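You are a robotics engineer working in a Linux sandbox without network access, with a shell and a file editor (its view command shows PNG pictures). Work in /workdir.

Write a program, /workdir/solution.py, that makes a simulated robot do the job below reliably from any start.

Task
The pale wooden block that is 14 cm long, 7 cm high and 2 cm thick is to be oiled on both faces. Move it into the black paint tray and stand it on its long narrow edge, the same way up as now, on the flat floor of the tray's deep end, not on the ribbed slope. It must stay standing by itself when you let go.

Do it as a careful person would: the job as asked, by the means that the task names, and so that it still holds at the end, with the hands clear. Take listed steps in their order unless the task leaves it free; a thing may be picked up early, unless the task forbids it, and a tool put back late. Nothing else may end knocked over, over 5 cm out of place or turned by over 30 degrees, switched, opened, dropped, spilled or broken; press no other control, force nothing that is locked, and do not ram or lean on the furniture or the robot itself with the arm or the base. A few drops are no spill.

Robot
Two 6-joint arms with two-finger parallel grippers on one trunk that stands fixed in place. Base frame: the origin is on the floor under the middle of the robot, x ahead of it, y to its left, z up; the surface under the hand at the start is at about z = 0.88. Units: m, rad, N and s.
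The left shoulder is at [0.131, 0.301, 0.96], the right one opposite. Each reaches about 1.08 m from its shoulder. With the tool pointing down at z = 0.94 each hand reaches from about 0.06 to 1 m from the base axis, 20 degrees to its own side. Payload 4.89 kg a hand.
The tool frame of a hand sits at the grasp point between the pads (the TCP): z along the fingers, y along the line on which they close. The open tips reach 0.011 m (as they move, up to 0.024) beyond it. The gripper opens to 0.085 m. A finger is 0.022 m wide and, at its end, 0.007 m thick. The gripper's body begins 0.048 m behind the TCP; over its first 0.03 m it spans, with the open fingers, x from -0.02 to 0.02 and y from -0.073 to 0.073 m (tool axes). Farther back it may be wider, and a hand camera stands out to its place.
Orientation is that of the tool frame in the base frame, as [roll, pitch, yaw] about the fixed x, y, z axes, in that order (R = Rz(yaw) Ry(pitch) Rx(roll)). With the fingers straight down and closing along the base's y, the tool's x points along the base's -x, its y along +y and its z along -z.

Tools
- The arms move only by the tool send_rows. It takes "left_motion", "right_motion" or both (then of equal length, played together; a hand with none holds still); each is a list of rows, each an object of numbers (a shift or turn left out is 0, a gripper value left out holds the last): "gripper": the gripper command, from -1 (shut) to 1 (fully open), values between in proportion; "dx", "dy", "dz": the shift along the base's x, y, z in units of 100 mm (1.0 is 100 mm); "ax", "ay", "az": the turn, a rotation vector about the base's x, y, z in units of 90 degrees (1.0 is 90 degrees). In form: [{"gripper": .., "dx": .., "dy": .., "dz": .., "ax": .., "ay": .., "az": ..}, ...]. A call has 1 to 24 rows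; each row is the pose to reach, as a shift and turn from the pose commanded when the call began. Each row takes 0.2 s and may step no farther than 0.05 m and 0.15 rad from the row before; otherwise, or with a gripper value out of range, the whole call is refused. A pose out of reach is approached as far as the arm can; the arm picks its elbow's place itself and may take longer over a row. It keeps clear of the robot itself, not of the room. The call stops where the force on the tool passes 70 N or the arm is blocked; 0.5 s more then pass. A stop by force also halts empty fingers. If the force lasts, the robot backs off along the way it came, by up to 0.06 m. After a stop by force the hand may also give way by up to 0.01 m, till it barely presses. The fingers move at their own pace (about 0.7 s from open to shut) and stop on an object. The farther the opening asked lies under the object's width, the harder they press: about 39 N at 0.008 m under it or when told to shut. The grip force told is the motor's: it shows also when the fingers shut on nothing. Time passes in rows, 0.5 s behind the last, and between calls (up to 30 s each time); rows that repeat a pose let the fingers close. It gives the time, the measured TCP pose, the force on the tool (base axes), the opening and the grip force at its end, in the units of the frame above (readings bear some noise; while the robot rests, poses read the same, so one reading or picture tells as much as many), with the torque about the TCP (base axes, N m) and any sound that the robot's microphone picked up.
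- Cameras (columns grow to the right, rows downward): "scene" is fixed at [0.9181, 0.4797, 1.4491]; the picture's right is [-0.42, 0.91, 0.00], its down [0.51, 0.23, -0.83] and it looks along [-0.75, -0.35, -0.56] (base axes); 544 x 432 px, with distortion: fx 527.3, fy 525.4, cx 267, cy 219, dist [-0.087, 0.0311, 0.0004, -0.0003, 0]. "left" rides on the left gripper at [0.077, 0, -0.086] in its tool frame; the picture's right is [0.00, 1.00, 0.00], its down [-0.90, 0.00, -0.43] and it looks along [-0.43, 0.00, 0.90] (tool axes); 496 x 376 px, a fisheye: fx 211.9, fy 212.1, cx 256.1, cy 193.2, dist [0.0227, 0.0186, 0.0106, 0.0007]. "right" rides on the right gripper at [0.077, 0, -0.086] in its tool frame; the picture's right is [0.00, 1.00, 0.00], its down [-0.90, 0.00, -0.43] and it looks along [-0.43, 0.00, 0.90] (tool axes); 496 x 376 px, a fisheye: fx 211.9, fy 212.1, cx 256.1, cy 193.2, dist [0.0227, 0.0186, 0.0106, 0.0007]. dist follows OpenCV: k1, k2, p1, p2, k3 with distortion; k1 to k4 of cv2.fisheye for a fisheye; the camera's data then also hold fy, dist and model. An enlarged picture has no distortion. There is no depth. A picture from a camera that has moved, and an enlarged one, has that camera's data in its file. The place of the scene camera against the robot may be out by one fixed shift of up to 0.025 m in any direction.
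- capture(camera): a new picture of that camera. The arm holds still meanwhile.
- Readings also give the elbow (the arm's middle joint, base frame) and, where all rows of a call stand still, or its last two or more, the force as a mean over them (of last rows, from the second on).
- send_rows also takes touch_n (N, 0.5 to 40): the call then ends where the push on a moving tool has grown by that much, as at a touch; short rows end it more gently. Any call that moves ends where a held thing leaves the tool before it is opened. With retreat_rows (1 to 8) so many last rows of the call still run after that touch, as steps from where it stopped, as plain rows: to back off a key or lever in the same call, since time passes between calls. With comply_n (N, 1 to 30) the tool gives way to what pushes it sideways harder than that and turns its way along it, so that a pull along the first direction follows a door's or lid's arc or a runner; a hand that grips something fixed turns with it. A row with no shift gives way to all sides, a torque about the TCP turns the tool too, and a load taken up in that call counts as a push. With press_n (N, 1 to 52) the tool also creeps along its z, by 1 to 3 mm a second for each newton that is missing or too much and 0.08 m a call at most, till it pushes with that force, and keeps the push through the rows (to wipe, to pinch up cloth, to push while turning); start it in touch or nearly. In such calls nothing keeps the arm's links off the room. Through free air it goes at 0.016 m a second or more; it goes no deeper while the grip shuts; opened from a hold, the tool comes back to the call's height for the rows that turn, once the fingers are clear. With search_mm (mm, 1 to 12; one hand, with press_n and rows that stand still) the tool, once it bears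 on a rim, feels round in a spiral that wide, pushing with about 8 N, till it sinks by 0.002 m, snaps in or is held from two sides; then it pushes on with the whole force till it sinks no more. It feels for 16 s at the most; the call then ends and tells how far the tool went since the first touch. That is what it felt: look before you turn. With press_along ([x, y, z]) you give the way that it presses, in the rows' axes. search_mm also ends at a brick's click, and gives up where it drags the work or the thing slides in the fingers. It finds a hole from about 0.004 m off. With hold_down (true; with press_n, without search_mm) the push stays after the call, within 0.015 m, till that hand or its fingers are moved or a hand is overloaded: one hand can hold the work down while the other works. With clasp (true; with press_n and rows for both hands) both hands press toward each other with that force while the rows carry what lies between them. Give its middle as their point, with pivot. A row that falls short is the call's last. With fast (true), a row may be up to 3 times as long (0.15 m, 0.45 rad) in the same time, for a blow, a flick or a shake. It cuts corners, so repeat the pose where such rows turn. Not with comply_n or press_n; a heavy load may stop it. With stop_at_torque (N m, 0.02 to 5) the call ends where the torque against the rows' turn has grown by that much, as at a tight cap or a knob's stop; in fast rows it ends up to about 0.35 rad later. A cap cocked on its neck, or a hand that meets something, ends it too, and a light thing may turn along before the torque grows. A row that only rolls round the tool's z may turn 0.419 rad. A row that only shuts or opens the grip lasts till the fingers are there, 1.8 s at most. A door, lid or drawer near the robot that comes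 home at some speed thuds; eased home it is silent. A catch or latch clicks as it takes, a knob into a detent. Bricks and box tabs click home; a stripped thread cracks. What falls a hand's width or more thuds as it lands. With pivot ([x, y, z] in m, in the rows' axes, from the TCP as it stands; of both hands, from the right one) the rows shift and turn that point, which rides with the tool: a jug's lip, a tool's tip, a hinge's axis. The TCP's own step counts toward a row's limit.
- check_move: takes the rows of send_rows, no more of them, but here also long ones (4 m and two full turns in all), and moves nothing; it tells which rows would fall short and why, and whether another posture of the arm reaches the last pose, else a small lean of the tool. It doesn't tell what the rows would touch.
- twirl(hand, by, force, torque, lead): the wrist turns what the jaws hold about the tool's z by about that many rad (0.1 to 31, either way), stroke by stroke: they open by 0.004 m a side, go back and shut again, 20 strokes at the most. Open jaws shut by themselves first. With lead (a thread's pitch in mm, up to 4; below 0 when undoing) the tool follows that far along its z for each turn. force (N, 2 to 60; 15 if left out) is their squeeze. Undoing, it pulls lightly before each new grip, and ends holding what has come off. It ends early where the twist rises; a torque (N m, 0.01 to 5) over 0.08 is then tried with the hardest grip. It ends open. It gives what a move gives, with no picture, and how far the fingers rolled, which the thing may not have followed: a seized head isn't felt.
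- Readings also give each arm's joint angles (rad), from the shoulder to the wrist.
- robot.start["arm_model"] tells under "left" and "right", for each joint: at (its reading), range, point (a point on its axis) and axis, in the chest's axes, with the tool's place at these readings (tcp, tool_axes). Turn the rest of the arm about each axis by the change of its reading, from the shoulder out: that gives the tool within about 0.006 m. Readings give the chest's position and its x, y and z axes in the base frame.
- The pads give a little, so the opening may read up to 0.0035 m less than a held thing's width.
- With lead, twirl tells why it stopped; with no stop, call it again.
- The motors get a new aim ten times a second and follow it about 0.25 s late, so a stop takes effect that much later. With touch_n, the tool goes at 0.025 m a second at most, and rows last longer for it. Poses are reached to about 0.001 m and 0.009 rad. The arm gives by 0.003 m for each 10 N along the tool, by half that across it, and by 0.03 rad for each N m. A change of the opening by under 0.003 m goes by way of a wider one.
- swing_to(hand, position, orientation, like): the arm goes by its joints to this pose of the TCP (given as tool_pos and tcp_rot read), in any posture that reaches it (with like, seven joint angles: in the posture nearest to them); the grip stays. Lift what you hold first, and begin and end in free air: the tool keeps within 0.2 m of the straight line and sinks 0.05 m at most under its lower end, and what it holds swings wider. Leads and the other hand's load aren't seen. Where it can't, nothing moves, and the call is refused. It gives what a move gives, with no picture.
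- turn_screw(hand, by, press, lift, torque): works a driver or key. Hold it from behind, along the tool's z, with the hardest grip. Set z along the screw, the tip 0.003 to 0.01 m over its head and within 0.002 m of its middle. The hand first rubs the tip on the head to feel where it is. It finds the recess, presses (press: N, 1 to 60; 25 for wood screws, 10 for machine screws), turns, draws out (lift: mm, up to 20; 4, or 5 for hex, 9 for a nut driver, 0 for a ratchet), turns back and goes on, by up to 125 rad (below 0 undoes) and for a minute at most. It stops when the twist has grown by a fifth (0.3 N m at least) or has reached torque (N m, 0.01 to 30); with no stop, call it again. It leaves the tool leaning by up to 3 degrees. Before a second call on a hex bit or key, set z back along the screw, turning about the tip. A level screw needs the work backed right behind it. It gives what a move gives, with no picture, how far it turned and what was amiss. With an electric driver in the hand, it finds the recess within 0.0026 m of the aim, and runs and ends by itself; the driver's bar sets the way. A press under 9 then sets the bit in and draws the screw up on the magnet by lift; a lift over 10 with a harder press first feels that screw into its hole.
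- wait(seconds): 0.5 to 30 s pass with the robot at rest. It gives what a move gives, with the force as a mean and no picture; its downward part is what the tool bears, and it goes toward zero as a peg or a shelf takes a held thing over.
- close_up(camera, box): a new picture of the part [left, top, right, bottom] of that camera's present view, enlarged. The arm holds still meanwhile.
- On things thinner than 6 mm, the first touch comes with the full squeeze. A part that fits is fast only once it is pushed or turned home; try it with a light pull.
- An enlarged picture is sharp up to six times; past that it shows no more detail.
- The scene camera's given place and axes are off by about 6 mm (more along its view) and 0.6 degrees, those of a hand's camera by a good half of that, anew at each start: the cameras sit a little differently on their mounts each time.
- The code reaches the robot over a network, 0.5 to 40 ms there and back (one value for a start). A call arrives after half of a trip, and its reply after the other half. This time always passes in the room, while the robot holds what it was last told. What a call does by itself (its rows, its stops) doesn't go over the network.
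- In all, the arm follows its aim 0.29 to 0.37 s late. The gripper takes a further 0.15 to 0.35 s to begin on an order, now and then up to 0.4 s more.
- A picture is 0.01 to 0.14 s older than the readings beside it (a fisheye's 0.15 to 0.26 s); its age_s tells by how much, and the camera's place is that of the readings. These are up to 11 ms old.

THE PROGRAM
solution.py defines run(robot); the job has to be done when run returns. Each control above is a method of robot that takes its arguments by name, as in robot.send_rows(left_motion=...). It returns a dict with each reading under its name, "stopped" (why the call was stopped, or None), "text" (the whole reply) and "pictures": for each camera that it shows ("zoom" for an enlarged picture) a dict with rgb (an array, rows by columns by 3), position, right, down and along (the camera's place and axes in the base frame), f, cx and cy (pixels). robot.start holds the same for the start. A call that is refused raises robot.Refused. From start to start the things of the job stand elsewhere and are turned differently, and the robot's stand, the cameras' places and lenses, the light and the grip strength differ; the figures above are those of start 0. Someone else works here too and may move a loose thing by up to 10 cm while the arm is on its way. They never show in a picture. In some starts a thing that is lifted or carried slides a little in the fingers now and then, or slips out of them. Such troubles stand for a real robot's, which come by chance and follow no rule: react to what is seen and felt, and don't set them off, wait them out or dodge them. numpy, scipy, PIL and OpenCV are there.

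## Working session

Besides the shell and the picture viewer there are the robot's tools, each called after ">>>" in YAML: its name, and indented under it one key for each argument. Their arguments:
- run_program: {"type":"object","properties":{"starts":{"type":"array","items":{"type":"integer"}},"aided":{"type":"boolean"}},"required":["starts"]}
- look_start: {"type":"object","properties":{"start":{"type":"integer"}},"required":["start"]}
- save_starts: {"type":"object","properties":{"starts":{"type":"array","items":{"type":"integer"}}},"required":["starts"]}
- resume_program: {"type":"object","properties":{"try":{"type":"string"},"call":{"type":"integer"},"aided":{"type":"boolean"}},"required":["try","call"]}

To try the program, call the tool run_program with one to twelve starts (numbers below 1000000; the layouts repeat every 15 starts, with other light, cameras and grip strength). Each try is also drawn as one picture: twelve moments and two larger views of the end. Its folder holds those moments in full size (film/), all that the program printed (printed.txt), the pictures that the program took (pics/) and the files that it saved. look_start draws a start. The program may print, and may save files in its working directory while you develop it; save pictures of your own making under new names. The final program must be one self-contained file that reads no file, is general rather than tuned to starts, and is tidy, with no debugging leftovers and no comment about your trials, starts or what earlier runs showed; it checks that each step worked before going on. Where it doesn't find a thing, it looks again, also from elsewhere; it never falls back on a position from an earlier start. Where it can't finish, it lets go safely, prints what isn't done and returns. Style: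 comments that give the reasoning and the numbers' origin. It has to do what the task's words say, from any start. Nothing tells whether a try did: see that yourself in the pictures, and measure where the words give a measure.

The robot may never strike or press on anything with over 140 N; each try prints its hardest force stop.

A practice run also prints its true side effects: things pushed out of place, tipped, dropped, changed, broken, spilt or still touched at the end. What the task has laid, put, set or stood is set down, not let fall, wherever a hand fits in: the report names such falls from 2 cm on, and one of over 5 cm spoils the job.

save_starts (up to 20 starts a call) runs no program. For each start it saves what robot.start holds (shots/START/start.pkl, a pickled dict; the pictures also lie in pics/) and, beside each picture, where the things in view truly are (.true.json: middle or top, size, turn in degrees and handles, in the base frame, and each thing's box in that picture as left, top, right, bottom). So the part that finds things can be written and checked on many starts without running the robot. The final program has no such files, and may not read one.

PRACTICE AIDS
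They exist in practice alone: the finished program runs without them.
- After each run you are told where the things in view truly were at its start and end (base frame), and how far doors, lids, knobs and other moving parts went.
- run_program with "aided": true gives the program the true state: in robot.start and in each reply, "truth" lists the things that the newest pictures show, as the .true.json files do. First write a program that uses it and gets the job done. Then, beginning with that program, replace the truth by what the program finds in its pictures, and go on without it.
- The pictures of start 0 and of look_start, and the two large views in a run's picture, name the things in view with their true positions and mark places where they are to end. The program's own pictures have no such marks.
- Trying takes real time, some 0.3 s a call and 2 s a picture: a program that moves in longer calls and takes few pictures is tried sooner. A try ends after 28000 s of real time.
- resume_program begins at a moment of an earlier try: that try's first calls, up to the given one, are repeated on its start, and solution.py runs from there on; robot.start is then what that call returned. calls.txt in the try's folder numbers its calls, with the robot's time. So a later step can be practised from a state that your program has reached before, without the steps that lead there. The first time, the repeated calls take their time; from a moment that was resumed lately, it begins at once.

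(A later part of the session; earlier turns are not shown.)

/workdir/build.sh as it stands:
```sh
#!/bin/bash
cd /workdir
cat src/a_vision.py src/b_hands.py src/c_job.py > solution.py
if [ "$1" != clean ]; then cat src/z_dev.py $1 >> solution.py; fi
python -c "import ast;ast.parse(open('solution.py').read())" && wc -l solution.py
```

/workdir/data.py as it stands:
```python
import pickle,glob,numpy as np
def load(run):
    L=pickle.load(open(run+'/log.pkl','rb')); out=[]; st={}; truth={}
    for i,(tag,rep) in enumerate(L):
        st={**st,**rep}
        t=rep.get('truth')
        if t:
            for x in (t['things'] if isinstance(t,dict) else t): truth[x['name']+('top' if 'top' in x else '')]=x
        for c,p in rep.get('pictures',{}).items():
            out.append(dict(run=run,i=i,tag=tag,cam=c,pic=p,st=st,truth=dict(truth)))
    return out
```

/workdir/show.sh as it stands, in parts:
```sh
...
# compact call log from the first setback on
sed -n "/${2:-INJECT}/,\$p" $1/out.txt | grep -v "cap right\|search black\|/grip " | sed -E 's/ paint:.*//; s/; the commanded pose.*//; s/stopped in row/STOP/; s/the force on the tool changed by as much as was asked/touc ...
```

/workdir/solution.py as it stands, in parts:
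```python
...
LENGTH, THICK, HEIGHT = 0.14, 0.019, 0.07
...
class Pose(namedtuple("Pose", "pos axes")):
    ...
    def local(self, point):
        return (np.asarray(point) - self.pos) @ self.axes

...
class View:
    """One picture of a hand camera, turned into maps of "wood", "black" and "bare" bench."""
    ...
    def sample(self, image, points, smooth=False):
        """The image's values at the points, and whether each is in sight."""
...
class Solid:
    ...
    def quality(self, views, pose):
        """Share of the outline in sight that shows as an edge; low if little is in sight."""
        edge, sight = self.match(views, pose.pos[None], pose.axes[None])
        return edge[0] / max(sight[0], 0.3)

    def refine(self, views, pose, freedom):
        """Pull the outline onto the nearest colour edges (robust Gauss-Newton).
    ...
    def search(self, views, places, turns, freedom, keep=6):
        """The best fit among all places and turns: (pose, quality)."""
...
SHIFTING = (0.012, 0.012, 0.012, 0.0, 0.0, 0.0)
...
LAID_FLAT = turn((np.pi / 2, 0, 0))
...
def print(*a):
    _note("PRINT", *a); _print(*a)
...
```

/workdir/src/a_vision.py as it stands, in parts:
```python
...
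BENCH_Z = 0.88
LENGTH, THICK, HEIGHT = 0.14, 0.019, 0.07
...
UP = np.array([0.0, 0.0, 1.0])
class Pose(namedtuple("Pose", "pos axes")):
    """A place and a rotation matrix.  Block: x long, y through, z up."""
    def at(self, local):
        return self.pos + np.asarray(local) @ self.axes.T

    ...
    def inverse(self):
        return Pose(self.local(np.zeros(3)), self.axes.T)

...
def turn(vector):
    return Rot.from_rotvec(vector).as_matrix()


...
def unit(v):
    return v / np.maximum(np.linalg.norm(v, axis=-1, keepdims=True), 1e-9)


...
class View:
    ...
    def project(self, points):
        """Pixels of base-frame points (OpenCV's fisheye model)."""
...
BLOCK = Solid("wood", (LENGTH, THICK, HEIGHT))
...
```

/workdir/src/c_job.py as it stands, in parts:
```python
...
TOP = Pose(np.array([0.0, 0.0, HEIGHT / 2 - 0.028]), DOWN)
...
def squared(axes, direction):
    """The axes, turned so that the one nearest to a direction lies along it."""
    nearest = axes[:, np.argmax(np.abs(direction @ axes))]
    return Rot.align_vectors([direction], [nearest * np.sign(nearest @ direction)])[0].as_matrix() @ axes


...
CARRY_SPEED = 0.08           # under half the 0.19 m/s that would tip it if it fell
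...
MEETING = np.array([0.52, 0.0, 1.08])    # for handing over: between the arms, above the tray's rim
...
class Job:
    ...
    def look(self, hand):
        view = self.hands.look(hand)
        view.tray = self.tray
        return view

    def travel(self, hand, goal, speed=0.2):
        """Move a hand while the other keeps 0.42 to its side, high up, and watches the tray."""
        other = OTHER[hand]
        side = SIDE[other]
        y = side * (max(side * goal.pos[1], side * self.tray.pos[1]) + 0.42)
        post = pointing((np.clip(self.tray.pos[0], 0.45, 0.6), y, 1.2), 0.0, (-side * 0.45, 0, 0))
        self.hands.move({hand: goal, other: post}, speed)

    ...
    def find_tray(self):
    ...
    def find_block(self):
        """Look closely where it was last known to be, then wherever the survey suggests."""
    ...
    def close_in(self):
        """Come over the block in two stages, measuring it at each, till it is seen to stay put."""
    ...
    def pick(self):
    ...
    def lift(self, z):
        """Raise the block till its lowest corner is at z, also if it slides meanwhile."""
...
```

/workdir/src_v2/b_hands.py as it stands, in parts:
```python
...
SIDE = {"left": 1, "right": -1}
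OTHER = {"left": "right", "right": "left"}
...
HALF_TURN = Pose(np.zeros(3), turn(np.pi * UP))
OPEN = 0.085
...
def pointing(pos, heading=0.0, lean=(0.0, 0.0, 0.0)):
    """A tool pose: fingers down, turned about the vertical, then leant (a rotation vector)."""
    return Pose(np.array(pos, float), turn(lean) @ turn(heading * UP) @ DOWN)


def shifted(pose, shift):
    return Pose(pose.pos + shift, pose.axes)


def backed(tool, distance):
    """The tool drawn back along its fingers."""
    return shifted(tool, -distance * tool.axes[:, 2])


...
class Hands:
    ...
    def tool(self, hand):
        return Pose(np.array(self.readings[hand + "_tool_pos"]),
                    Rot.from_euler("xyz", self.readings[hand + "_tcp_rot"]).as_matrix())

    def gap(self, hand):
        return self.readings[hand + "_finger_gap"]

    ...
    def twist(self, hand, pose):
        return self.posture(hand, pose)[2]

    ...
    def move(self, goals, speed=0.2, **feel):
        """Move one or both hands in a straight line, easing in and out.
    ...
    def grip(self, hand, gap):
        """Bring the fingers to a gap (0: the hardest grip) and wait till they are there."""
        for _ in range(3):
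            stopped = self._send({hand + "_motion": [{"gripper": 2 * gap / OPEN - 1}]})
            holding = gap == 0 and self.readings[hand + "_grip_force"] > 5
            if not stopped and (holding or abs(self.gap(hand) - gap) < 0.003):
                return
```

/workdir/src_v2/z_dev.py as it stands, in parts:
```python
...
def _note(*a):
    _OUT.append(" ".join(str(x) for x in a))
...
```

View /tmp/v.png

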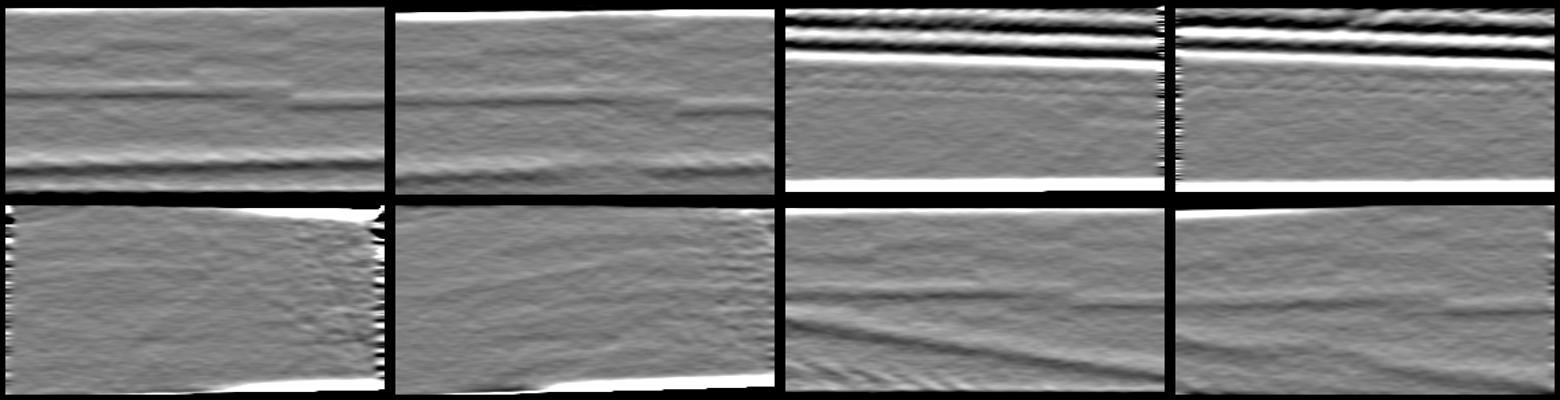

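```bash
cd /workdir && cat > dev_faces.py <<'E'

# ---- development only: close-ups of the block's sides
import os as _os
_rng = np.random.default_rng()
_SHOTS = []
def _zoom(job, hand, block, tag):
    v = job.look(hand)
    px = v.project(block.at(BLOCK.corners))
    lo, hi = np.clip(px.min(0) - 10, 0, (495, 375)), np.clip(px.max(0) + 10, 0, (495, 375))
    z = job.hands.robot.close_up(camera=hand, box=[int(lo[0]), int(lo[1]), int(hi[0]), int(hi[1])])["pictures"]["zoom"]
    _SHOTS.append(dict(tag=tag, view=(v.picture, tuple(job.hands.tool(hand)), job.hands.gap(hand), v.cast), zoom=z, block=tuple(block),
                       fix=job.hands.tool(hand).axes @ job.hands.camera_fix[hand]))
    _pickle.dump(_SHOTS, open("shots.pkl", "wb"))
def _run(robot):
    job = Job(robot); hands = job.hands
    job.find_tray(); job.find_block(); job.pick(); hand = job.holder
    job.lift(BENCH_Z + 0.03)
    way = _rng.choice((-1, 1))
    tipped = Pose(job.block.pos, turn(0.6 * way * job.block.axes[:, 0]) @ job.block.axes)
    hands.move({hand: tipped @ job.held.inverse()})
    hands.grip(hand, 0.06)
    hands.move({hand: shifted(backed(hands.tool(hand), 0.04), 0.1 * UP)}); hands.grip(hand, OPEN)
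    job.holder = None
    job.block = Pose(np.r_[tipped.pos[:2], 0.8895], squared(turn(0.9 * way * job.block.axes[:, 0]) @ tipped.axes, UP))
    flip = _rng.random() < 0.5
    sign = Pose(np.zeros(3), np.diag([1.0, -1, -1]) if flip else np.eye(3))
    _note("FLIP", flip)
    job.block = job.block @ sign
    hand, grasp, _ = job.close_in()
    _zoom(job, hand, job.block @ sign, "lying")
    job.pick(); giver = job.holder; taker = OTHER[giver]
    job.lift(MEETING[2] - LENGTH / 2)
    given = job.held.inverse()
    grasp = shifted(TOP, (given.pos[0] - np.copysign(0.065, given.pos[0]), 0, 0))
    a, b = given.axes[:, 2], grasp.axes[:, 2]
    axes = Rot.align_vectors([-UP, (0, SIDE[giver], 0)], [unit(a + b), unit(b - a)])[0].as_matrix()
    job.travel(giver, Pose(MEETING, axes) @ given, CARRY_SPEED)
    block = hands.tool(giver) @ job.held
    pose = min((block @ grasp, block @ grasp @ HALF_TURN), key=lambda p: abs(hands.twist(taker, p)))
    hands.move({taker: backed(pose, 0.08)})
    _zoom(job, taker, block @ sign, "edge")
    s = SIDE[giver]
    hands.move({taker: pointing(MEETING + (0.0, -s * 0.2, 0.04), 0.0, (s * 1.1, 0, 0))})
    hands.move({giver: Pose(MEETING, turn((-s * 0.5, 0, 0)) @ axes) @ given}, CARRY_SPEED)
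    _zoom(job, taker, hands.tool(giver) @ job.held @ sign, "under")
E
./build.sh dev_faces.py
```

```text
1142 solution.py
```

>>> run_program:
  starts: [179,180,181,182]
  aided: true

```text
start 179: the program crashed; ended at 64 s after 49 calls; force stops 0; side effects: vise block tipped; picture: runs/016_start179/film.png
truly, at the start (base frame, m): maple offcut middle [0.337, 0.386, 0.915], turned -34.0 degrees; paint tray top [0.565, -0.141, 0.884], turned 161.0 degrees; paint tray middle [0.465, -0.107, 0.912], turned 161.0 degrees; maple end panel middle [0.67, 0.32, 0.889], turned 88.0 degrees; corner glue block middle [0.85, -0.062, 0.895], turned 95.0 degrees; panel with scribe moulding middle [0.67, 0.62, 0.893], turned -179.0 degrees; brad nailer safety tip middle [0.918, 0.102, 1.084], slid to -0.0 (shut 0.0, open 0.006); ear defenders middle [0.37, 0.65, 0.921], turned 90.0 degrees; cedar shim middle [0.85, 0.2, 0.884], turned 94.0 degrees
truly, at the end (base frame, m): maple offcut middle [0.398, 0.161, 0.889], turned -52.0 degrees; paint tray top [0.565, -0.141, 0.884], turned 161.0 degrees; paint tray middle [0.465, -0.107, 0.912], turned 161.0 degrees; maple end panel middle [0.67, 0.32, 0.889], turned 88.0 degrees; hanging cleat middle [0.61, -0.5, 0.889], turned 87.0 degrees; drawer bottom screw 4 middle [0.56, -0.797, 0.975], slid to 0.0 (shut -0.001, open 0.019); dowel 2 middle [0.78, -0.48, 0.93], slid to 0.0 (shut -0.001, open 0.015); dowel 1 middle [0.783, -0.56, 0.93], slid to 0.0 (shut -0.001, open 0.015); spring clamp middle [0.382, -0.82, 0.892], turned 160.0 degrees; dowel 3 middle [0.777, -0.4, 0.93], slid to 0.0 (shut -0.001, open 0.015); dowelled rail middle [0.78, -0.48, 0.899], turned 92.0 degrees
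truly, parts that move: brad nailer safety tip slides from 0 (shut) to 6 (open) mm: -0 at the start, -0 to -0 on the way, -0 at the end; drawer bottom screw 4 slides from -1 (shut) to 19 (open) mm: 0 at the start, 0 to 0 on the way, 0 at the end; dowel 2 slides from -1 (shut) to 15 (open) mm: 0 at the start, 0 to 0 on the way, 0 at the end; dowel 1 slides from -1 (shut) to 15 (open) mm: 0 at the start, 0 to 0 on the way, 0 at the end; dowel 3 slides from -1 (shut) to 15 (open) mm: 0 at the start, 0 to 0 on the way, 0 at the end
Traceback (most recent call last):
  File "solution.py", line 1094, in run
    _run(_Spy(robot))
    ~~~~^^^^^^^^^^^^^
  File "solution.py", line 1134, in _run
    job.travel(giver, Pose(MEETING, axes) @ given, CARRY_SPEED)
    ~~~~~~~~~~^^^^^^^^^^^^^^^^^^^^^^^^^^^^^^^^^^^^^^^^^^^^^^^^^
  File "solution.py", line 577, in travel
    self.hands.move({hand: goal, other: post}, speed)
    ~~~~~~~~~~~~~~~^^^^^^^^^^^^^^^^^^^^^^^^^^^^^^^^^^
  File "solution.py", line 456, in move
    raise Trouble("the block slipped out of the fingers")
<run_path>.Trouble: the block slipped out of the fingers

start 180: the program crashed; ended at 46 s after 31 calls; force stops 0; side effects: none; picture: runs/016_start180/film.png
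truly, at the start (base frame, m): maple offcut middle [0.385, 0.424, 0.915], turned 165.0 degrees; paint tray top [0.439, 0.042, 0.884], turned -94.0 degrees; ear defenders middle [0.42, 0.65, 0.921], turned 90.0 degrees; paint tray middle [0.432, -0.063, 0.912], turned -94.0 degrees; panel with scribe moulding middle [0.72, 0.62, 0.893], turned -179.0 degrees; maple end panel middle [0.72, 0.32, 0.889], turned 88.0 degrees
truly, at the end (base frame, m): maple offcut middle [0.378, 0.4, 0.915], turned 165.0 degrees; paint tray top [0.439, 0.042, 0.884], turned -94.0 degrees; ear defenders middle [0.42, 0.65, 0.921], turned 90.0 degrees; hanging cleat middle [0.66, -0.5, 0.889], turned 87.0 degrees; drawer bottom screw 4 middle [0.61, -0.797, 0.975], slid to 0.0 (shut -0.001, open 0.019); maple end panel middle [0.72, 0.32, 0.889], turned 88.0 degrees; panel with scribe moulding middle [0.72, 0.62, 0.893], turned -179.0 degrees
truly, parts that move: drawer bottom screw 4 slides from -1 (shut) to 19 (open) mm: 0 at the start, 0 to 0 on the way, 0 at the end
Traceback (most recent call last):
  File "solution.py", line 1094, in run
    _run(_Spy(robot))
    ~~~~^^^^^^^^^^^^^
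  File "solution.py", line 1126, in _run
    hand, grasp, _ = job.close_in()
                     ~~~~~~~~~~~~^^
  File "solution.py", line 742, in close_in
    self.measure(self.look(hand))
    ~~~~~~~~~~~~^^^^^^^^^^^^^^^^^
  File "solution.py", line 709, in measure
    raise Trouble("the block isn't where it was")
<run_path>.Trouble: the block isn't where it was

start 181: the program ran to its end; ended at 75 s after 56 calls; force stops 0; side effects: vise block is still touched; picture: runs/016_start181/film.png
truly, at the start (base frame, m): maple offcut middle [0.51, 0.253, 0.915], turned 137.0 degrees; paint tray top [0.458, -0.077, 0.884], turned 9.0 degrees; paint tray middle [0.562, -0.061, 0.912], turned 9.0 degrees; maple end panel middle [0.72, 0.32, 0.889], turned 88.0 degrees; dowel 3 middle [0.827, -0.4, 0.93], slid to 0.0 (shut -0.001, open 0.015); corner glue block middle [0.9, -0.185, 0.895], turned 95.0 degrees; hanging cleat middle [0.66, -0.5, 0.889], turned 87.0 degrees; dowel 2 middle [0.83, -0.48, 0.93], slid to 0.0 (shut -0.001, open 0.015); ear defenders middle [0.42, 0.65, 0.921], turned 90.0 degrees; dowelled rail middle [0.83, -0.48, 0.899], turned 92.0 degrees
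truly, at the end (base frame, m): maple offcut middle [0.517, 0.0, 1.079], turned -180.0 degrees; paint tray top [0.458, -0.077, 0.884], turned 9.0 degrees; paint tray middle [0.562, -0.061, 0.912], turned 9.0 degrees; hanging cleat middle [0.66, -0.5, 0.889], turned 87.0 degrees; dowel 3 middle [0.827, -0.4, 0.93], slid to 0.0 (shut -0.001, open 0.015); maple end panel middle [0.72, 0.32, 0.889], turned 88.0 degrees; corner glue block middle [0.9, -0.185, 0.895], turned 95.0 degrees
truly, parts that move: dowel 3 slides from -1 (shut) to 15 (open) mm: 0 at the start, 0 to 0 on the way, 0 at the end; dowel 2 slides from -1 (shut) to 15 (open) mm: 0 at the start, 0 to 0 on the way, 0 at the end; brad nailer safety tip slides from 0 (shut) to 6 (open) mm: -0 at the start, -0 to -0 on the way, -0 at the end; drawer bottom screw 4 slides from -1 (shut) to 19 (open) mm: 0 at the start, 0 to 0 on the way, 0 at the end; dowel 1 slides from -1 (shut) to 15 (open) mm: 0 at the start, 0 to 0 on the way, 0 at the end
TRUTH maple:[0.517, 0.0, 1.079],-180.0,t16 paint:[0.562, -0.061, 0.912],9.0,t0

start 182: the program crashed; ended at 56 s after 42 calls; force stops 0; side effects: vise block tipped; vise block is still touched; picture: runs/016_start182/film.png
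truly, at the start (base frame, m): maple offcut middle [0.404, 0.524, 0.915], turned -168.0 degrees; paint tray top [0.66, 0.022, 0.884], turned -101.0 degrees; paint tray middle [0.64, -0.082, 0.912], turned -101.0 degrees; ear defenders middle [0.42, 0.7, 0.921], turned 90.0 degrees; panel with scribe moulding middle [0.72, 0.67, 0.893], turned -179.0 degrees; maple end panel middle [0.72, 0.37, 0.889], turned 88.0 degrees; brad nailer safety tip middle [0.968, 0.152, 1.084], slid to -0.0 (shut 0.0, open 0.006); corner glue block middle [0.947, -0.07, 0.895], turned 95.0 degrees; cedar shim middle [0.9, 0.25, 0.884], turned 94.0 degrees
truly, at the end (base frame, m): maple offcut middle [0.459, 0.446, 0.889], turned -165.0 degrees; paint tray top [0.66, 0.022, 0.884], turned -101.0 degrees; ear defenders middle [0.42, 0.7, 0.921], turned 90.0 degrees; hanging cleat middle [0.66, -0.45, 0.889], turned 87.0 degrees; drawer bottom screw 4 middle [0.61, -0.747, 0.975], slid to 0.0 (shut -0.001, open 0.019); dowel 1 middle [0.833, -0.51, 0.93], slid to 0.0 (shut -0.001, open 0.015); dowel 2 middle [0.83, -0.43, 0.93], slid to 0.0 (shut -0.001, open 0.015); maple end panel middle [0.72, 0.37, 0.889], turned 88.0 degrees; dowel 3 middle [0.827, -0.35, 0.93], slid to 0.0 (shut -0.001, open 0.015); panel with scribe moulding middle [0.72, 0.67, 0.893], turned -179.0 degrees; dowelled rail middle [0.83, -0.43, 0.899], turned 92.0 degrees; drawer bottom screw 3 middle [0.815, -0.733, 0.975], slid to 0.0 (shut -0.001, open 0.019); spring clamp middle [0.431, -0.77, 0.892], turned 160.0 degrees
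truly, parts that move: brad nailer safety tip slides from 0 (shut) to 6 (open) mm: -0 at the start, -0 to -0 on the way, -0 at the end; dowel 3 slides from -1 (shut) to 15 (open) mm: 0 at the start, 0 to 0 on the way, 0 at the end; drawer bottom screw 4 slides from -1 (shut) to 19 (open) mm: 0 at the start, 0 to 0 on the way, 0 at the end; dowel 1 slides from -1 (shut) to 15 (open) mm: 0 at the start, 0 to 0 on the way, 0 at the end; dowel 2 slides from -1 (shut) to 15 (open) mm: 0 at the start, 0 to 0 on the way, 0 at the end; drawer bottom screw 3 slides from -1 (shut) to 19 (open) mm: 0 at the start, 0 to 0 on the way, 0 at the end
Traceback (most recent call last):
  File "solution.py", line 1094, in run
    _run(_Spy(robot))
    ~~~~^^^^^^^^^^^^^
  File "solution.py", line 1128, in _run
    job.pick(); giver = job.holder; taker = OTHER[giver]
    ~~~~~~~~^^
  File "solution.py", line 765, in pick
    raise Trouble("the fingers met something on the way down")
<run_path>.Trouble: the fingers met something on the way down
```

```bash
cd /workdir && cat > t16.py <<'E'
import sys,time,pickle,glob,numpy as np
from PIL import Image
exec(open('solution.py').read().split('# ---- development wrapper')[0])
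def pin(p,pts,fix):
    v=(pts-np.array(p['position'])-fix)@np.array([p[k] for k in ('right','down','along')]).T
    return p['cx']+p['f']*v[...,0]/v[...,2], p['cy']+p['f']*v[...,1]/v[...,2]
tiles=[]
for f in sorted(sum((glob.glob(a+'/shots.pkl') for a in sys.argv[1:]),[])):
    for s in pickle.load(open(f,'rb')):
        pic,tool,gap,cast=s['view']; v=View(pic,Pose(*tool),gap,cast); b=Pose(*s['block'])
        b=BLOCK.refine([v],b,SHIFTING)
        loc=b.local(v.pos)
        zz,xx=np.meshgrid(np.linspace(0.035,-0.035,141),np.linspace(-0.07,0.07,281),indexing='ij')
        if s['tag']=='edge': side=np.sign(loc[2]); pts=np.stack([xx,zz,0*xx+side*HEIGHT/2],-1)
        else: side=np.sign(loc[1]); pts=np.stack([-side*xx,0*xx+side*THICK/2,zz],-1)
        x,y=pin(s['zoom'],b.at(pts),s['fix'])
        g=np.log(s['zoom']['rgb'].astype(float).mean(2)+1)
        r=map_coordinates(g,[y,x],order=1)
        hp=cv2.GaussianBlur(r,(0,0),sigmaX=3,sigmaY=0.6)-cv2.GaussianBlur(r,(0,0),sigmaX=3,sigmaY=4)
        t=np.dstack([np.pad(np.clip(128+hp*6000,0,255),4)]*3).astype(np.uint8)
        tiles.append(np.vstack([t,cv2.resize(s['zoom']['rgb'],(t.shape[1],200))]))
        print(f,s['tag'],side,round(s['zoom']['f']),round(BLOCK.quality([v],b),2),np.round(loc,2))
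while len(tiles)%5: tiles.append(tiles[0]*0)
Image.fromarray(np.vstack([np.hstack(tiles[i:i+5]) for i in range(0,len(tiles),5)])).save('/tmp/v.png')
E
python t16.py 'runs/016_*'
```

```text
runs/016_start179/shots.pkl lying 1.0 696 1.0 [ 0.12  0.19 -0.  ]
runs/016_start181/shots.pkl lying -1.0 679 1.0 [ 0.12 -0.18  0.  ]
runs/016_start181/shots.pkl edge 1.0 471 0.77 [ 0.05 -0.    0.17]
runs/016_start181/shots.pkl under 1.0 752 0.68 [0.07 0.25 0.17]
runs/016_start182/shots.pkl lying 1.0 491 1.0 [ 0.04  0.18 -0.01]
```

View /tmp/v.png

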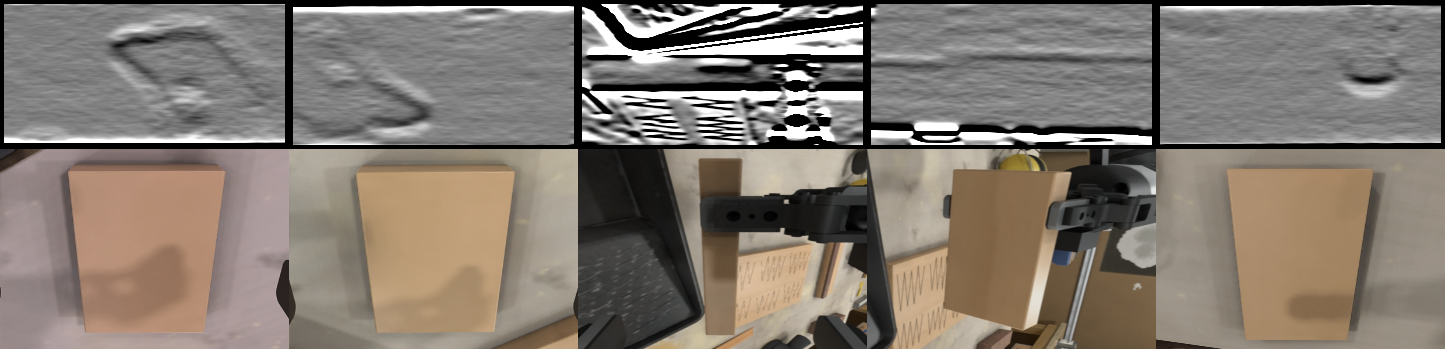

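```bash
cd /workdir && cat > faces.py <<'E'
# all close-ups of faces as (label, zoom picture, block pose in that camera's terms, truth known?)
import sys,time,pickle,glob,numpy as np
from data import load
exec(open('solution.py').read().split('# ---- development wrapper')[0])
def mk(e,h='left'):
    st=e['st']; return View(e['pic'],Pose(np.array(st[h+'_tool_pos']),Rot.from_euler('xyz',st[h+'_tcp_rot']).as_matrix()),st[h+'_finger_gap'])
def all_faces():
    out=[]
    for run in ('runs/010_start106','runs/010_start109')+tuple(sorted(glob.glob('runs/011_*'))):
        D=load(run)
        for k,d in enumerate(D):
            if d['cam']!='zoom': continue
            B=d['truth']['maple offcut']; b=Pose(np.array(B['centre']),turn(np.radians(B['yaw'])*UP))
            if '010' in run: v=mk(D[k-1]); b=BLOCK.refine([v],b,(0.01,0.01,0.01,0.01,0.01,0.03))
            elif abs(B['tilt']-90)<5: v=mk(D[k-2]); b=BLOCK.refine([v],b@Pose(np.zeros(3),LAID_FLAT),(0.01,0.01,0.01,0.01,0.03,0.01))
            else: continue
            out.append((run[5:]+('stand' if '010' in run else '?'),d['pic'],b))
    for f in sorted(glob.glob('runs/*/shots.pkl')):
        for s in pickle.load(open(f,'rb')):
            if s['tag']=='edge': continue
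            pic,tool,gap,cast=s['view']; v=View(pic,Pose(*tool),gap,cast); b=BLOCK.refine([v],Pose(*s['block']),SHIFTING)
            out.append((f[5:17]+s['tag'],s['zoom'],shifted(b,-s['fix'])))
    return out
def rect(p,b):
    side=np.sign(b.local(p['position'])[1])
    zz,xx=np.meshgrid(np.linspace(0.035,-0.035,141),np.linspace(-0.07,0.07,281),indexing='ij')
    v=(b.at(np.stack([-side*xx,0*xx+side*THICK/2,zz],-1))-np.array(p['position']))@np.array([p[k] for k in ('right','down','along')]).T
    g=np.log(p['rgb'].astype(float).mean(2)+1)
    return map_coordinates(g,[p['cy']+p['f']*v[...,1]/v[...,2],p['cx']+p['f']*v[...,0]/v[...,2]],order=1)
E
cat > t17.py <<'E'
from faces import *
from PIL import Image
F=all_faces(); tiles=[]
for n,p,b in F:
    if n in ('016_start181under',) or '011_start120' in n or '010_start109' in n:
        r=rect(p,b); r=cv2.GaussianBlur(r,(0,0),sigmaX=2,sigmaY=0.5)
        r=r-cv2.GaussianBlur(r,(0,0),sigmaX=2,sigmaY=14)
        tiles.append(cv2.resize(np.pad(np.clip(128+r*4000,0,255),4),None,fx=1.8,fy=1.8))
        if 'under' in n:
            r=rect(p,b)
            for a,c in ((10,60),(70,100),(110,160),(170,220),(230,270)):
                pr=r[:,a:c].mean(1); print(a,np.round(1000*(pr[40:80:2]-pr[40])).astype(int).tolist())
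while len(tiles)%3: tiles.append(tiles[0]*0)
Image.fromarray(np.vstack([np.hstack(tiles[i:i+3]) for i in range(0,len(tiles),3)]).astype(np.uint8)).save('/tmp/v.png')
E
python t17.py
```

```text
10 [0, 1, 0, 0, 0, -1, -3, -15, -29, -44, -59, -65, -64, -63, -60, -58, -56, -53, -54, -54]
70 [0, 1, -2, -12, -20, -29, -38, -44, -52, -56, -62, -66, -63, -61, -61, -60, -58, -55, -51, -50]
110 [0, -4, -7, -17, -30, -42, -58, -68, -67, -64, -61, -60, -58, -56, -56, -54, -50, -49, -47, -46]
170 [0, -3, -5, -12, -24, -41, -55, -68, -74, -70, -67, -63, -61, -61, -61, -62, -61, -60, -55, -53]
230 [0, -2, -4, -7, -15, -28, -39, -52, -60, -63, -60, -59, -60, -60, -62, -64, -67, -67, -65, -61]
```

View /tmp/v.png

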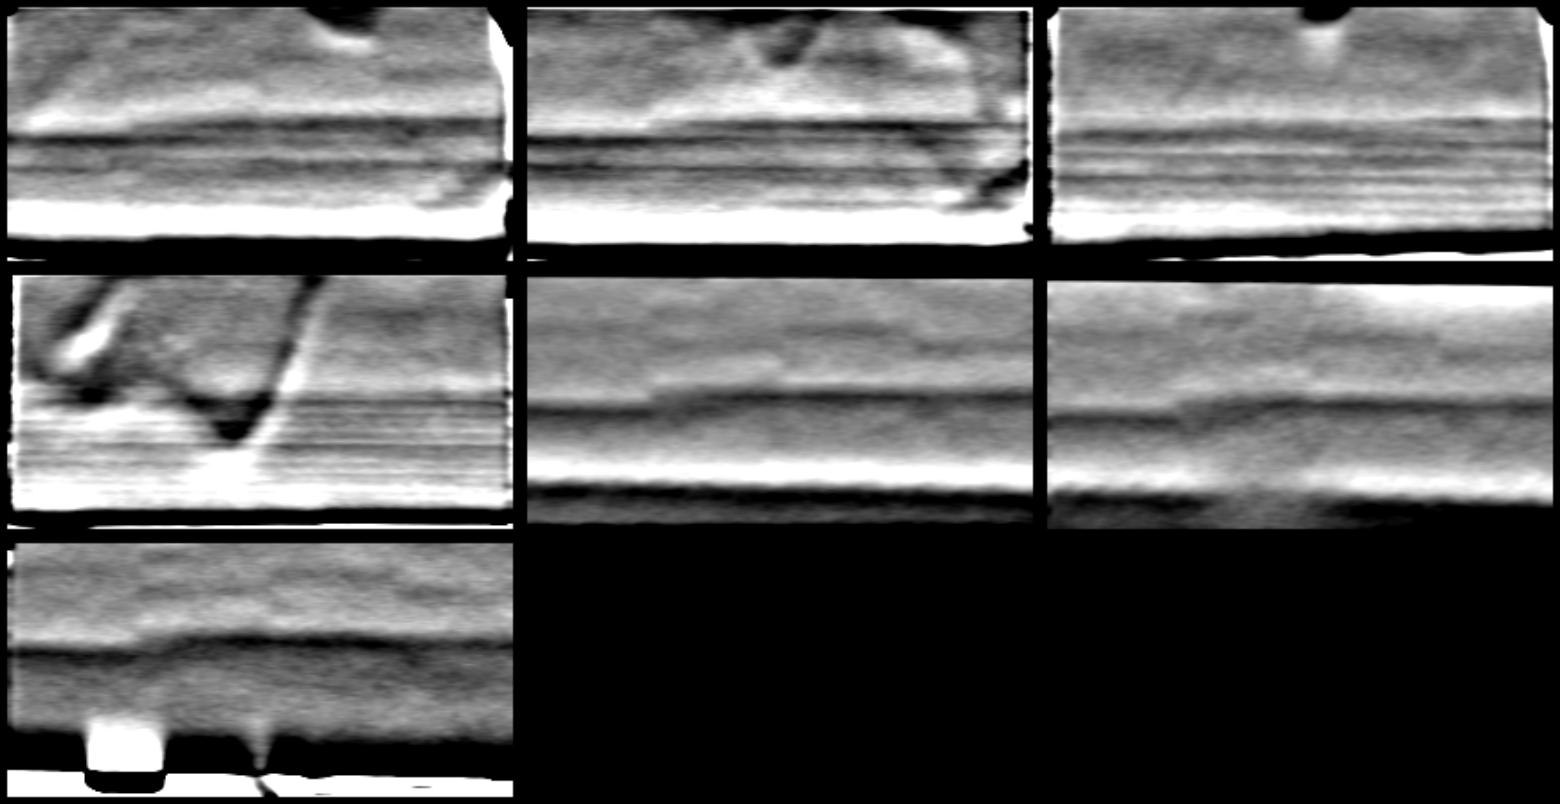

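```bash
cd /workdir && cat > t18.py <<'E'
from faces import *
F=all_faces()
def rectc(p,b):
    side=np.sign(b.local(p['position'])[1])
    zz,xx=np.meshgrid(np.linspace(0.035,-0.035,141),np.linspace(-0.07,0.07,281),indexing='ij')
    v=(b.at(np.stack([-side*xx,0*xx+side*THICK/2,zz],-1))-np.array(p['position']))@np.array([p[k] for k in ('right','down','along')]).T
    g=np.log(p['rgb'].astype(float)+1)
    return np.dstack([map_coordinates(g[...,c],[p['cy']+p['f']*v[...,1]/v[...,2],p['cx']+p['f']*v[...,0]/v[...,2]],order=1) for c in range(3)])
for n,p,b in F:
    r=rectc(p,b)[:,110:270]
    m=r.mean(2); d=np.median(m[:-16]-m[16:],axis=1); k=36+np.argmax(np.abs(d[36:88]))
    s=np.median(r[k-3:k+4].mean(0)-r[k+13:k+20].mean(0),axis=0)
    print(n,'z',(70-k-8)/2,np.round(1000*s),'rg',round(1000*(s[0]-s[1])),'gb',round(1000*(s[1]-s[2])))
E
python t18.py
```

```text
010_start106stand z 4.5 [58. 75. 94.] rg -16 gb -19
010_start106stand z 3.0 [49. 64. 80.] rg -16 gb -16
010_start106stand z -9.0 [60. 60. 50.] rg 0 gb 10
010_start106stand z 13.0 [ -81. -104. -125.] rg 23 gb 20
010_start109stand z 5.0 [47. 61. 80.] rg -14 gb -19
010_start109stand z 2.5 [40. 48. 60.] rg -9 gb -12
010_start109stand z 1.5 [54. 59. 48.] rg -5 gb 11
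010_start109stand z 0.0 [48. 53. 45.] rg -5 gb 8
011_start120? z 5.0 [38. 48. 68.] rg -10 gb -20
011_start120? z 2.5 [35. 44. 58.] rg -10 gb -14
011_start126? z 13.0 [-68. -80. -78.] rg 13 gb -2
011_start126? z 13.0 [-56. -60. -53.] rg 4 gb -7
011_start127? z 9.0 [17. 20. 32.] rg -3 gb -12
011_start127? z 4.0 [26. 34. 45.] rg -7 gb -11
011_start131? z -10.0 [76. 69. 69.] rg 6 gb 0
011_start131? z 0.5 [34. 47. 61.] rg -13 gb -14
016_start179lying z -1.0 [-22. -26. -37.] rg 4 gb 11
016_start181lying z -4.0 [-14. -13. -18.] rg -2 gb 6
016_start181under z 11.5 [50. 65. 90.] rg -15 gb -25
016_start182lying z -3.0 [-22. -23. -33.] rg 1 gb 11
```

```bash
cd /workdir && cat > g1.py <<'E'
def grain_scores(view, block):
    side = np.sign(block.local(view.pos)[1])
    z, x = np.meshgrid(np.arange(-0.022, 0.0221, 0.0005), np.linspace(-0.06, 0.06, 60), indexing="ij")
    light, seen = view.sample(view.light, block.at(np.stack([-side * x, 0 * x + side * THICK / 2, z], -1)), True)
    if not seen.all() or abs(unit(block.local(view.pos))[1]) < 0.5:
        return 0, 0
    scores = []
    for face in (np.log(light + 1), np.log(light + 1)[::-1, ::-1]):
        step = face[10:] - face[:-10]
        jog, *line = (np.median(step[:, a:b], axis=1) for a, b in ((0, 11), (24, 36), (36, 48), (48, 60)))
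        line = np.array(line)
        # index k: the line at row k+9, the jog at row k
        s = np.min([jog[:-9], *line[:, 9:], 2*(jog[:-9] - jog[9:]), 2*np.min(line[:, 9:] - line[:, :-9], axis=0)], axis=0)
        k = np.argmax(s)
        scores.append((round(1000*s[k]), round(1000*z[k+14, 0]), round(1000*max(jog[k], line[:, k+9].max()))))
    return scores
E
cat > t19.py <<'E'
import sys,time,pickle,glob,re,numpy as np
from data import load
exec(open('solution.py').read().split('# ---- development wrapper')[0])
exec(open('g1.py').read())
import os
if not os.path.exists('/tmp/lying.pkl'):
    S=[]
    for run in sorted(glob.glob('runs/01[2-5]_*')):
        lines=open(run+'/out.txt').read().split('\n'); cast={}
        for d in load(run):
            if d['tag']=='start': continue
            h=d['cam']; st=d['st']; B=d['truth'].get('maple offcut')
            if h not in cast: cast[h]=View(d['pic'],Pose(np.array(st[h+'_tool_pos']),Rot.from_euler('xyz',st[h+'_tcp_rot']).as_matrix()),st[h+'_finger_gap']).cast
            if 'close_in' not in d['tag'] or abs(B['tilt']-90)>8: continue
            k=[j for j,l in enumerate(lines) if l.startswith(f"{d['i']}   cap")][0]
            m=re.search(r'wood (\[.*?\]) yaw (\S+) up (\[.*?\])',lines[k+1])
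            if not m: continue
            pos,up=np.array(eval(m[1])),unit(np.array(eval(m[3]))); y=np.radians(float(m[2])); x=np.array([np.cos(y),np.sin(y),0]); x=unit(x-up*(x@up))
            S.append((run[5:],d['i'],(d['pic'],(np.array(st[h+'_tool_pos']),Rot.from_euler('xyz',st[h+'_tcp_rot']).as_matrix()),st[h+'_finger_gap'],cast[h]),(pos,np.c_[x,np.cross(up,x),up])))
    pickle.dump(S,open('/tmp/lying.pkl','wb'))
S=pickle.load(open('/tmp/lying.pkl','rb'))
for f in sorted(glob.glob('runs/*/shots.pkl')):
    for s in pickle.load(open(f,'rb')):
        if s['tag']!='edge': S.append((f[5:17],s['tag'],s['view'],s['block']))
last=None
for run,i,(pic,tool,gap,cast),b in S:
    v=View(pic,Pose(*tool),gap,cast); b=BLOCK.refine([v],Pose(*b),SHIFTING)
    print(('\n'+run if run!=last else ''),f'[{i}]',*[str(x).replace(' ','') for x in grain_scores(v,b)],end=' '); last=run
E
python t19.py
```

```text
012_start135 [38] (-9,16,-2) (8,5,55)  [40] (-13,-15,-1) (4,6,52)  [54] (-7,17,-3) (6,-14,10)  [56] (-16,-6,-8) (4,4,15) 
013_start150 [54] (-5,14,-2) (2,-14,7)  [56] (-9,14,10) (5,-13,14)  [80] (-6,11,-3) (2,-15,7)  [82] (-13,-15,4) (5,-13,29)  [100] (-5,12,-2) (2,8,14)  [102] (-17,-15,4) (2,-12,30) 
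013_start155 [38] (16,5,47) (10,7,38)  [40] (26,5,55) (7,16,37)  [55] (38,5,47) (3,17,26)  [57] (24,4,41) (4,18,36) 
013_start160 [38] (-13,-15,6) (4,-15,140)  [40] (-21,-15,6) (1,5,26)  [55] (-15,16,-1) (2,5,30)  [57] (-12,10,-7) (1,-15,17) 
013_start163 [37] (32,5,42) (5,16,16)  [39] (39,5,47) (-1,16,9) 
014_start170 [36] (-8,7,-3) (1,8,16)  [38] (-9,10,-2) (0,11,14)  [69] (-6,5,32) (12,7,17)  [71] (-7,17,-2) (5,7,23)  [73] (-5,20,0) (3,5,16)  [75] (-8,15,-1) (-1,-14,8) 
014_start172 [36] (37,8,40) (-2,12,40)  [38] (20,8,51) (-7,14,61)  [40] (39,4,47) (3,8,21)  [42] (34,4,65) (7,7,71)  [58] (39,4,47) (1,5,11)  [60] (22,4,66) (11,6,60) 
015_start173 [57] (37,4,43) (0,16,16)  [59] (38,4,47) (2,5,14)  [91] (39,4,45) (7,17,17)  [93] (-7,5,40) (3,5,14)  [111] (38,4,47) (5,17,16)  [113] (-5,4,41) (2,18,17) 
015_start174 [39] (-4,12,1) (2,5,12)  [41] (-9,-5,5) (1,-14,21)  [55] (-3,16,-2) (0,6,14)  [57] (-8,-8,20) (5,-11,30) 
015_start176 [39] (36,5,47) (-1,17,13)  [41] (32,5,58) (-12,4,36) 
015_start177 [38] (-4,16,-1) (0,-11,5)  [40] (-8,-6,-4) (5,5,13)  [62] (-4,14,-1) (4,5,12)  [64] (-4,13,14) (-4,20,6)  [84] (2,8,14) (18,5,33)  [86] (5,10,21) (11,4,35) 
015_start178 [38] (-7,16,-2) (4,-13,9)  [40] (-7,4,-3) (7,6,19) 
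016_start179 [lying] (2,12,29) (-12,-13,7) 
016_start181 [lying] (-5,6,10) (-2,-12,8)  [under] (32,10,42) (0,11,14) 
016_start182 [lying] (-6,14,-2) (10,5,42) 
```

```bash
cd /workdir && cat > t20.py <<'E'
import sys,time,pickle,glob,re,numpy as np
exec(open('solution.py').read().split('# ---- development wrapper')[0])
S=pickle.load(open('/tmp/lying.pkl','rb'))
for f in sorted(glob.glob('runs/*/shots.pkl')):
    for s in pickle.load(open(f,'rb')):
        if s['tag']!='edge': S.append((f[5:17],s['tag'],s['view'],s['block']))
def faces(view, block):
    side = np.sign(block.local(view.pos)[1])
    z, x = np.meshgrid(np.arange(-0.022, 0.0221, 0.0005), np.linspace(-0.06, 0.06, 60), indexing="ij")
    rgb=cv2.GaussianBlur(view.picture['rgb'].astype(np.float32),(0,0),0.8)
    return np.dstack([np.log(8+view.sample(rgb[...,c], block.at(np.stack([-side * x, 0 * x + side * THICK / 2, z], -1)), True)[0]) for c in range(3)])
F=[]
for run,i,(pic,tool,gap,cast),b in S:
    v=View(pic,Pose(*tool),gap,cast); b=BLOCK.refine([v],Pose(*b),SHIFTING)
    lab=0
    if run[-3:] in('155','163','172','173','176') or i=='under': lab=1
    if run[-3:]=='177' and i in (84,86): lab=-1
    F.append((run[-3:]+str(i),lab,faces(v,b)))
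pickle.dump(F,open('/tmp/F.pkl','wb'))
from PIL import Image
T=[]
for n,lab,f in F:
    if n in('17784','17786','17069','182lying','15538','17393','16337','13538'):
        row=[]
        for w in ((1/3,1/3,1/3),(-1,0,1)):
            r=(f@w)[::-1]; r=cv2.GaussianBlur(r,(0,0),1); r=r-np.median(r,axis=0)
            row.append(np.pad(cv2.resize(np.clip(128+r*(1500 if w[1] else 3000),0,255),(360,130)),4))
        T.append(np.vstack(row)); print(n)
Image.fromarray(np.vstack([np.hstack(T[:4]),np.hstack(T[4:])]).astype(np.uint8)).save('/tmp/v.png')
E
python t20.py
cat > t21.py <<'E'
import pickle,numpy as np
F=pickle.load(open('/tmp/F.pkl','rb'))
def sc(face):
    step = face[10:] - face[:-10]
    jog, *line = (np.median(step[:, a:b], axis=1) for a, b in ((0, 11), (24, 36), (36, 48), (48, 60)))
    line = np.array(line)
    return np.min([jog[:-9], *line[:, 9:], 2*(jog[:-9] - jog[9:]), 2*np.min(line[:, 9:] - line[:, :-9], axis=0)], axis=0)[20:55].max()
for w in ((1/3,1/3,1/3),(0,0,1),(-0.5,0,1),(-0.8,0,1),(-1,0,1),(-1,0.5,0.5)):
    pos=[];neg=[]
    for n,lab,f in F:
        r=f@w; a,b=sc(r),sc(r[::-1,::-1])
        (pos if lab==1 else neg).append(a); (pos if lab==-1 else neg).append(b)
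    print(np.round(w,2),'pos',np.round(1000*np.sort(pos)).astype(int).tolist(),'neg',np.round(1000*np.sort(neg)[-8:]).astype(int).tolist())
E
python t21.py
```

```text
13538
15538
16337
17069
17393
17784
17786
182lying
[0.33 0.33 0.33] pos [-4, -3, 11, 17, 18, 22, 24, 27, 27, 32, 33, 33, 36, 37, 37, 37, 38, 38, 39, 39, 40, 40, 40] neg [5, 6, 7, 8, 9, 9, 10, 11]
[0 0 1] pos [9, 13, 14, 24, 29, 40, 42, 42, 44, 44, 47, 49, 49, 50, 51, 51, 52, 53, 54, 55, 55, 55, 56] neg [6, 7, 8, 8, 9, 10, 10, 14]
[-0.5  0.   1. ] pos [3, 18, 23, 23, 25, 33, 34, 35, 35, 36, 36, 37, 37, 38, 38, 38, 39, 39, 39, 41, 41, 42, 43] neg [5, 5, 5, 6, 7, 7, 7, 8]
[-0.8  0.   1. ] pos [0, 15, 23, 26, 27, 27, 27, 28, 29, 30, 30, 30, 30, 30, 30, 31, 31, 32, 33, 33, 33, 34, 37] neg [4, 5, 5, 5, 6, 6, 7, 9]
[-1  0  1] pos [-2, 12, 22, 22, 22, 22, 22, 23, 23, 24, 25, 25, 25, 26, 27, 27, 27, 27, 28, 28, 29, 29, 32] neg [4, 4, 5, 6, 6, 6, 8, 9]
[-1.   0.5  0.5] pos [-2, 8, 13, 14, 14, 14, 14, 15, 15, 16, 16, 16, 17, 17, 17, 17, 17, 18, 18, 18, 19, 20, 20] neg [3, 3, 3, 3, 4, 4, 6, 7]
```

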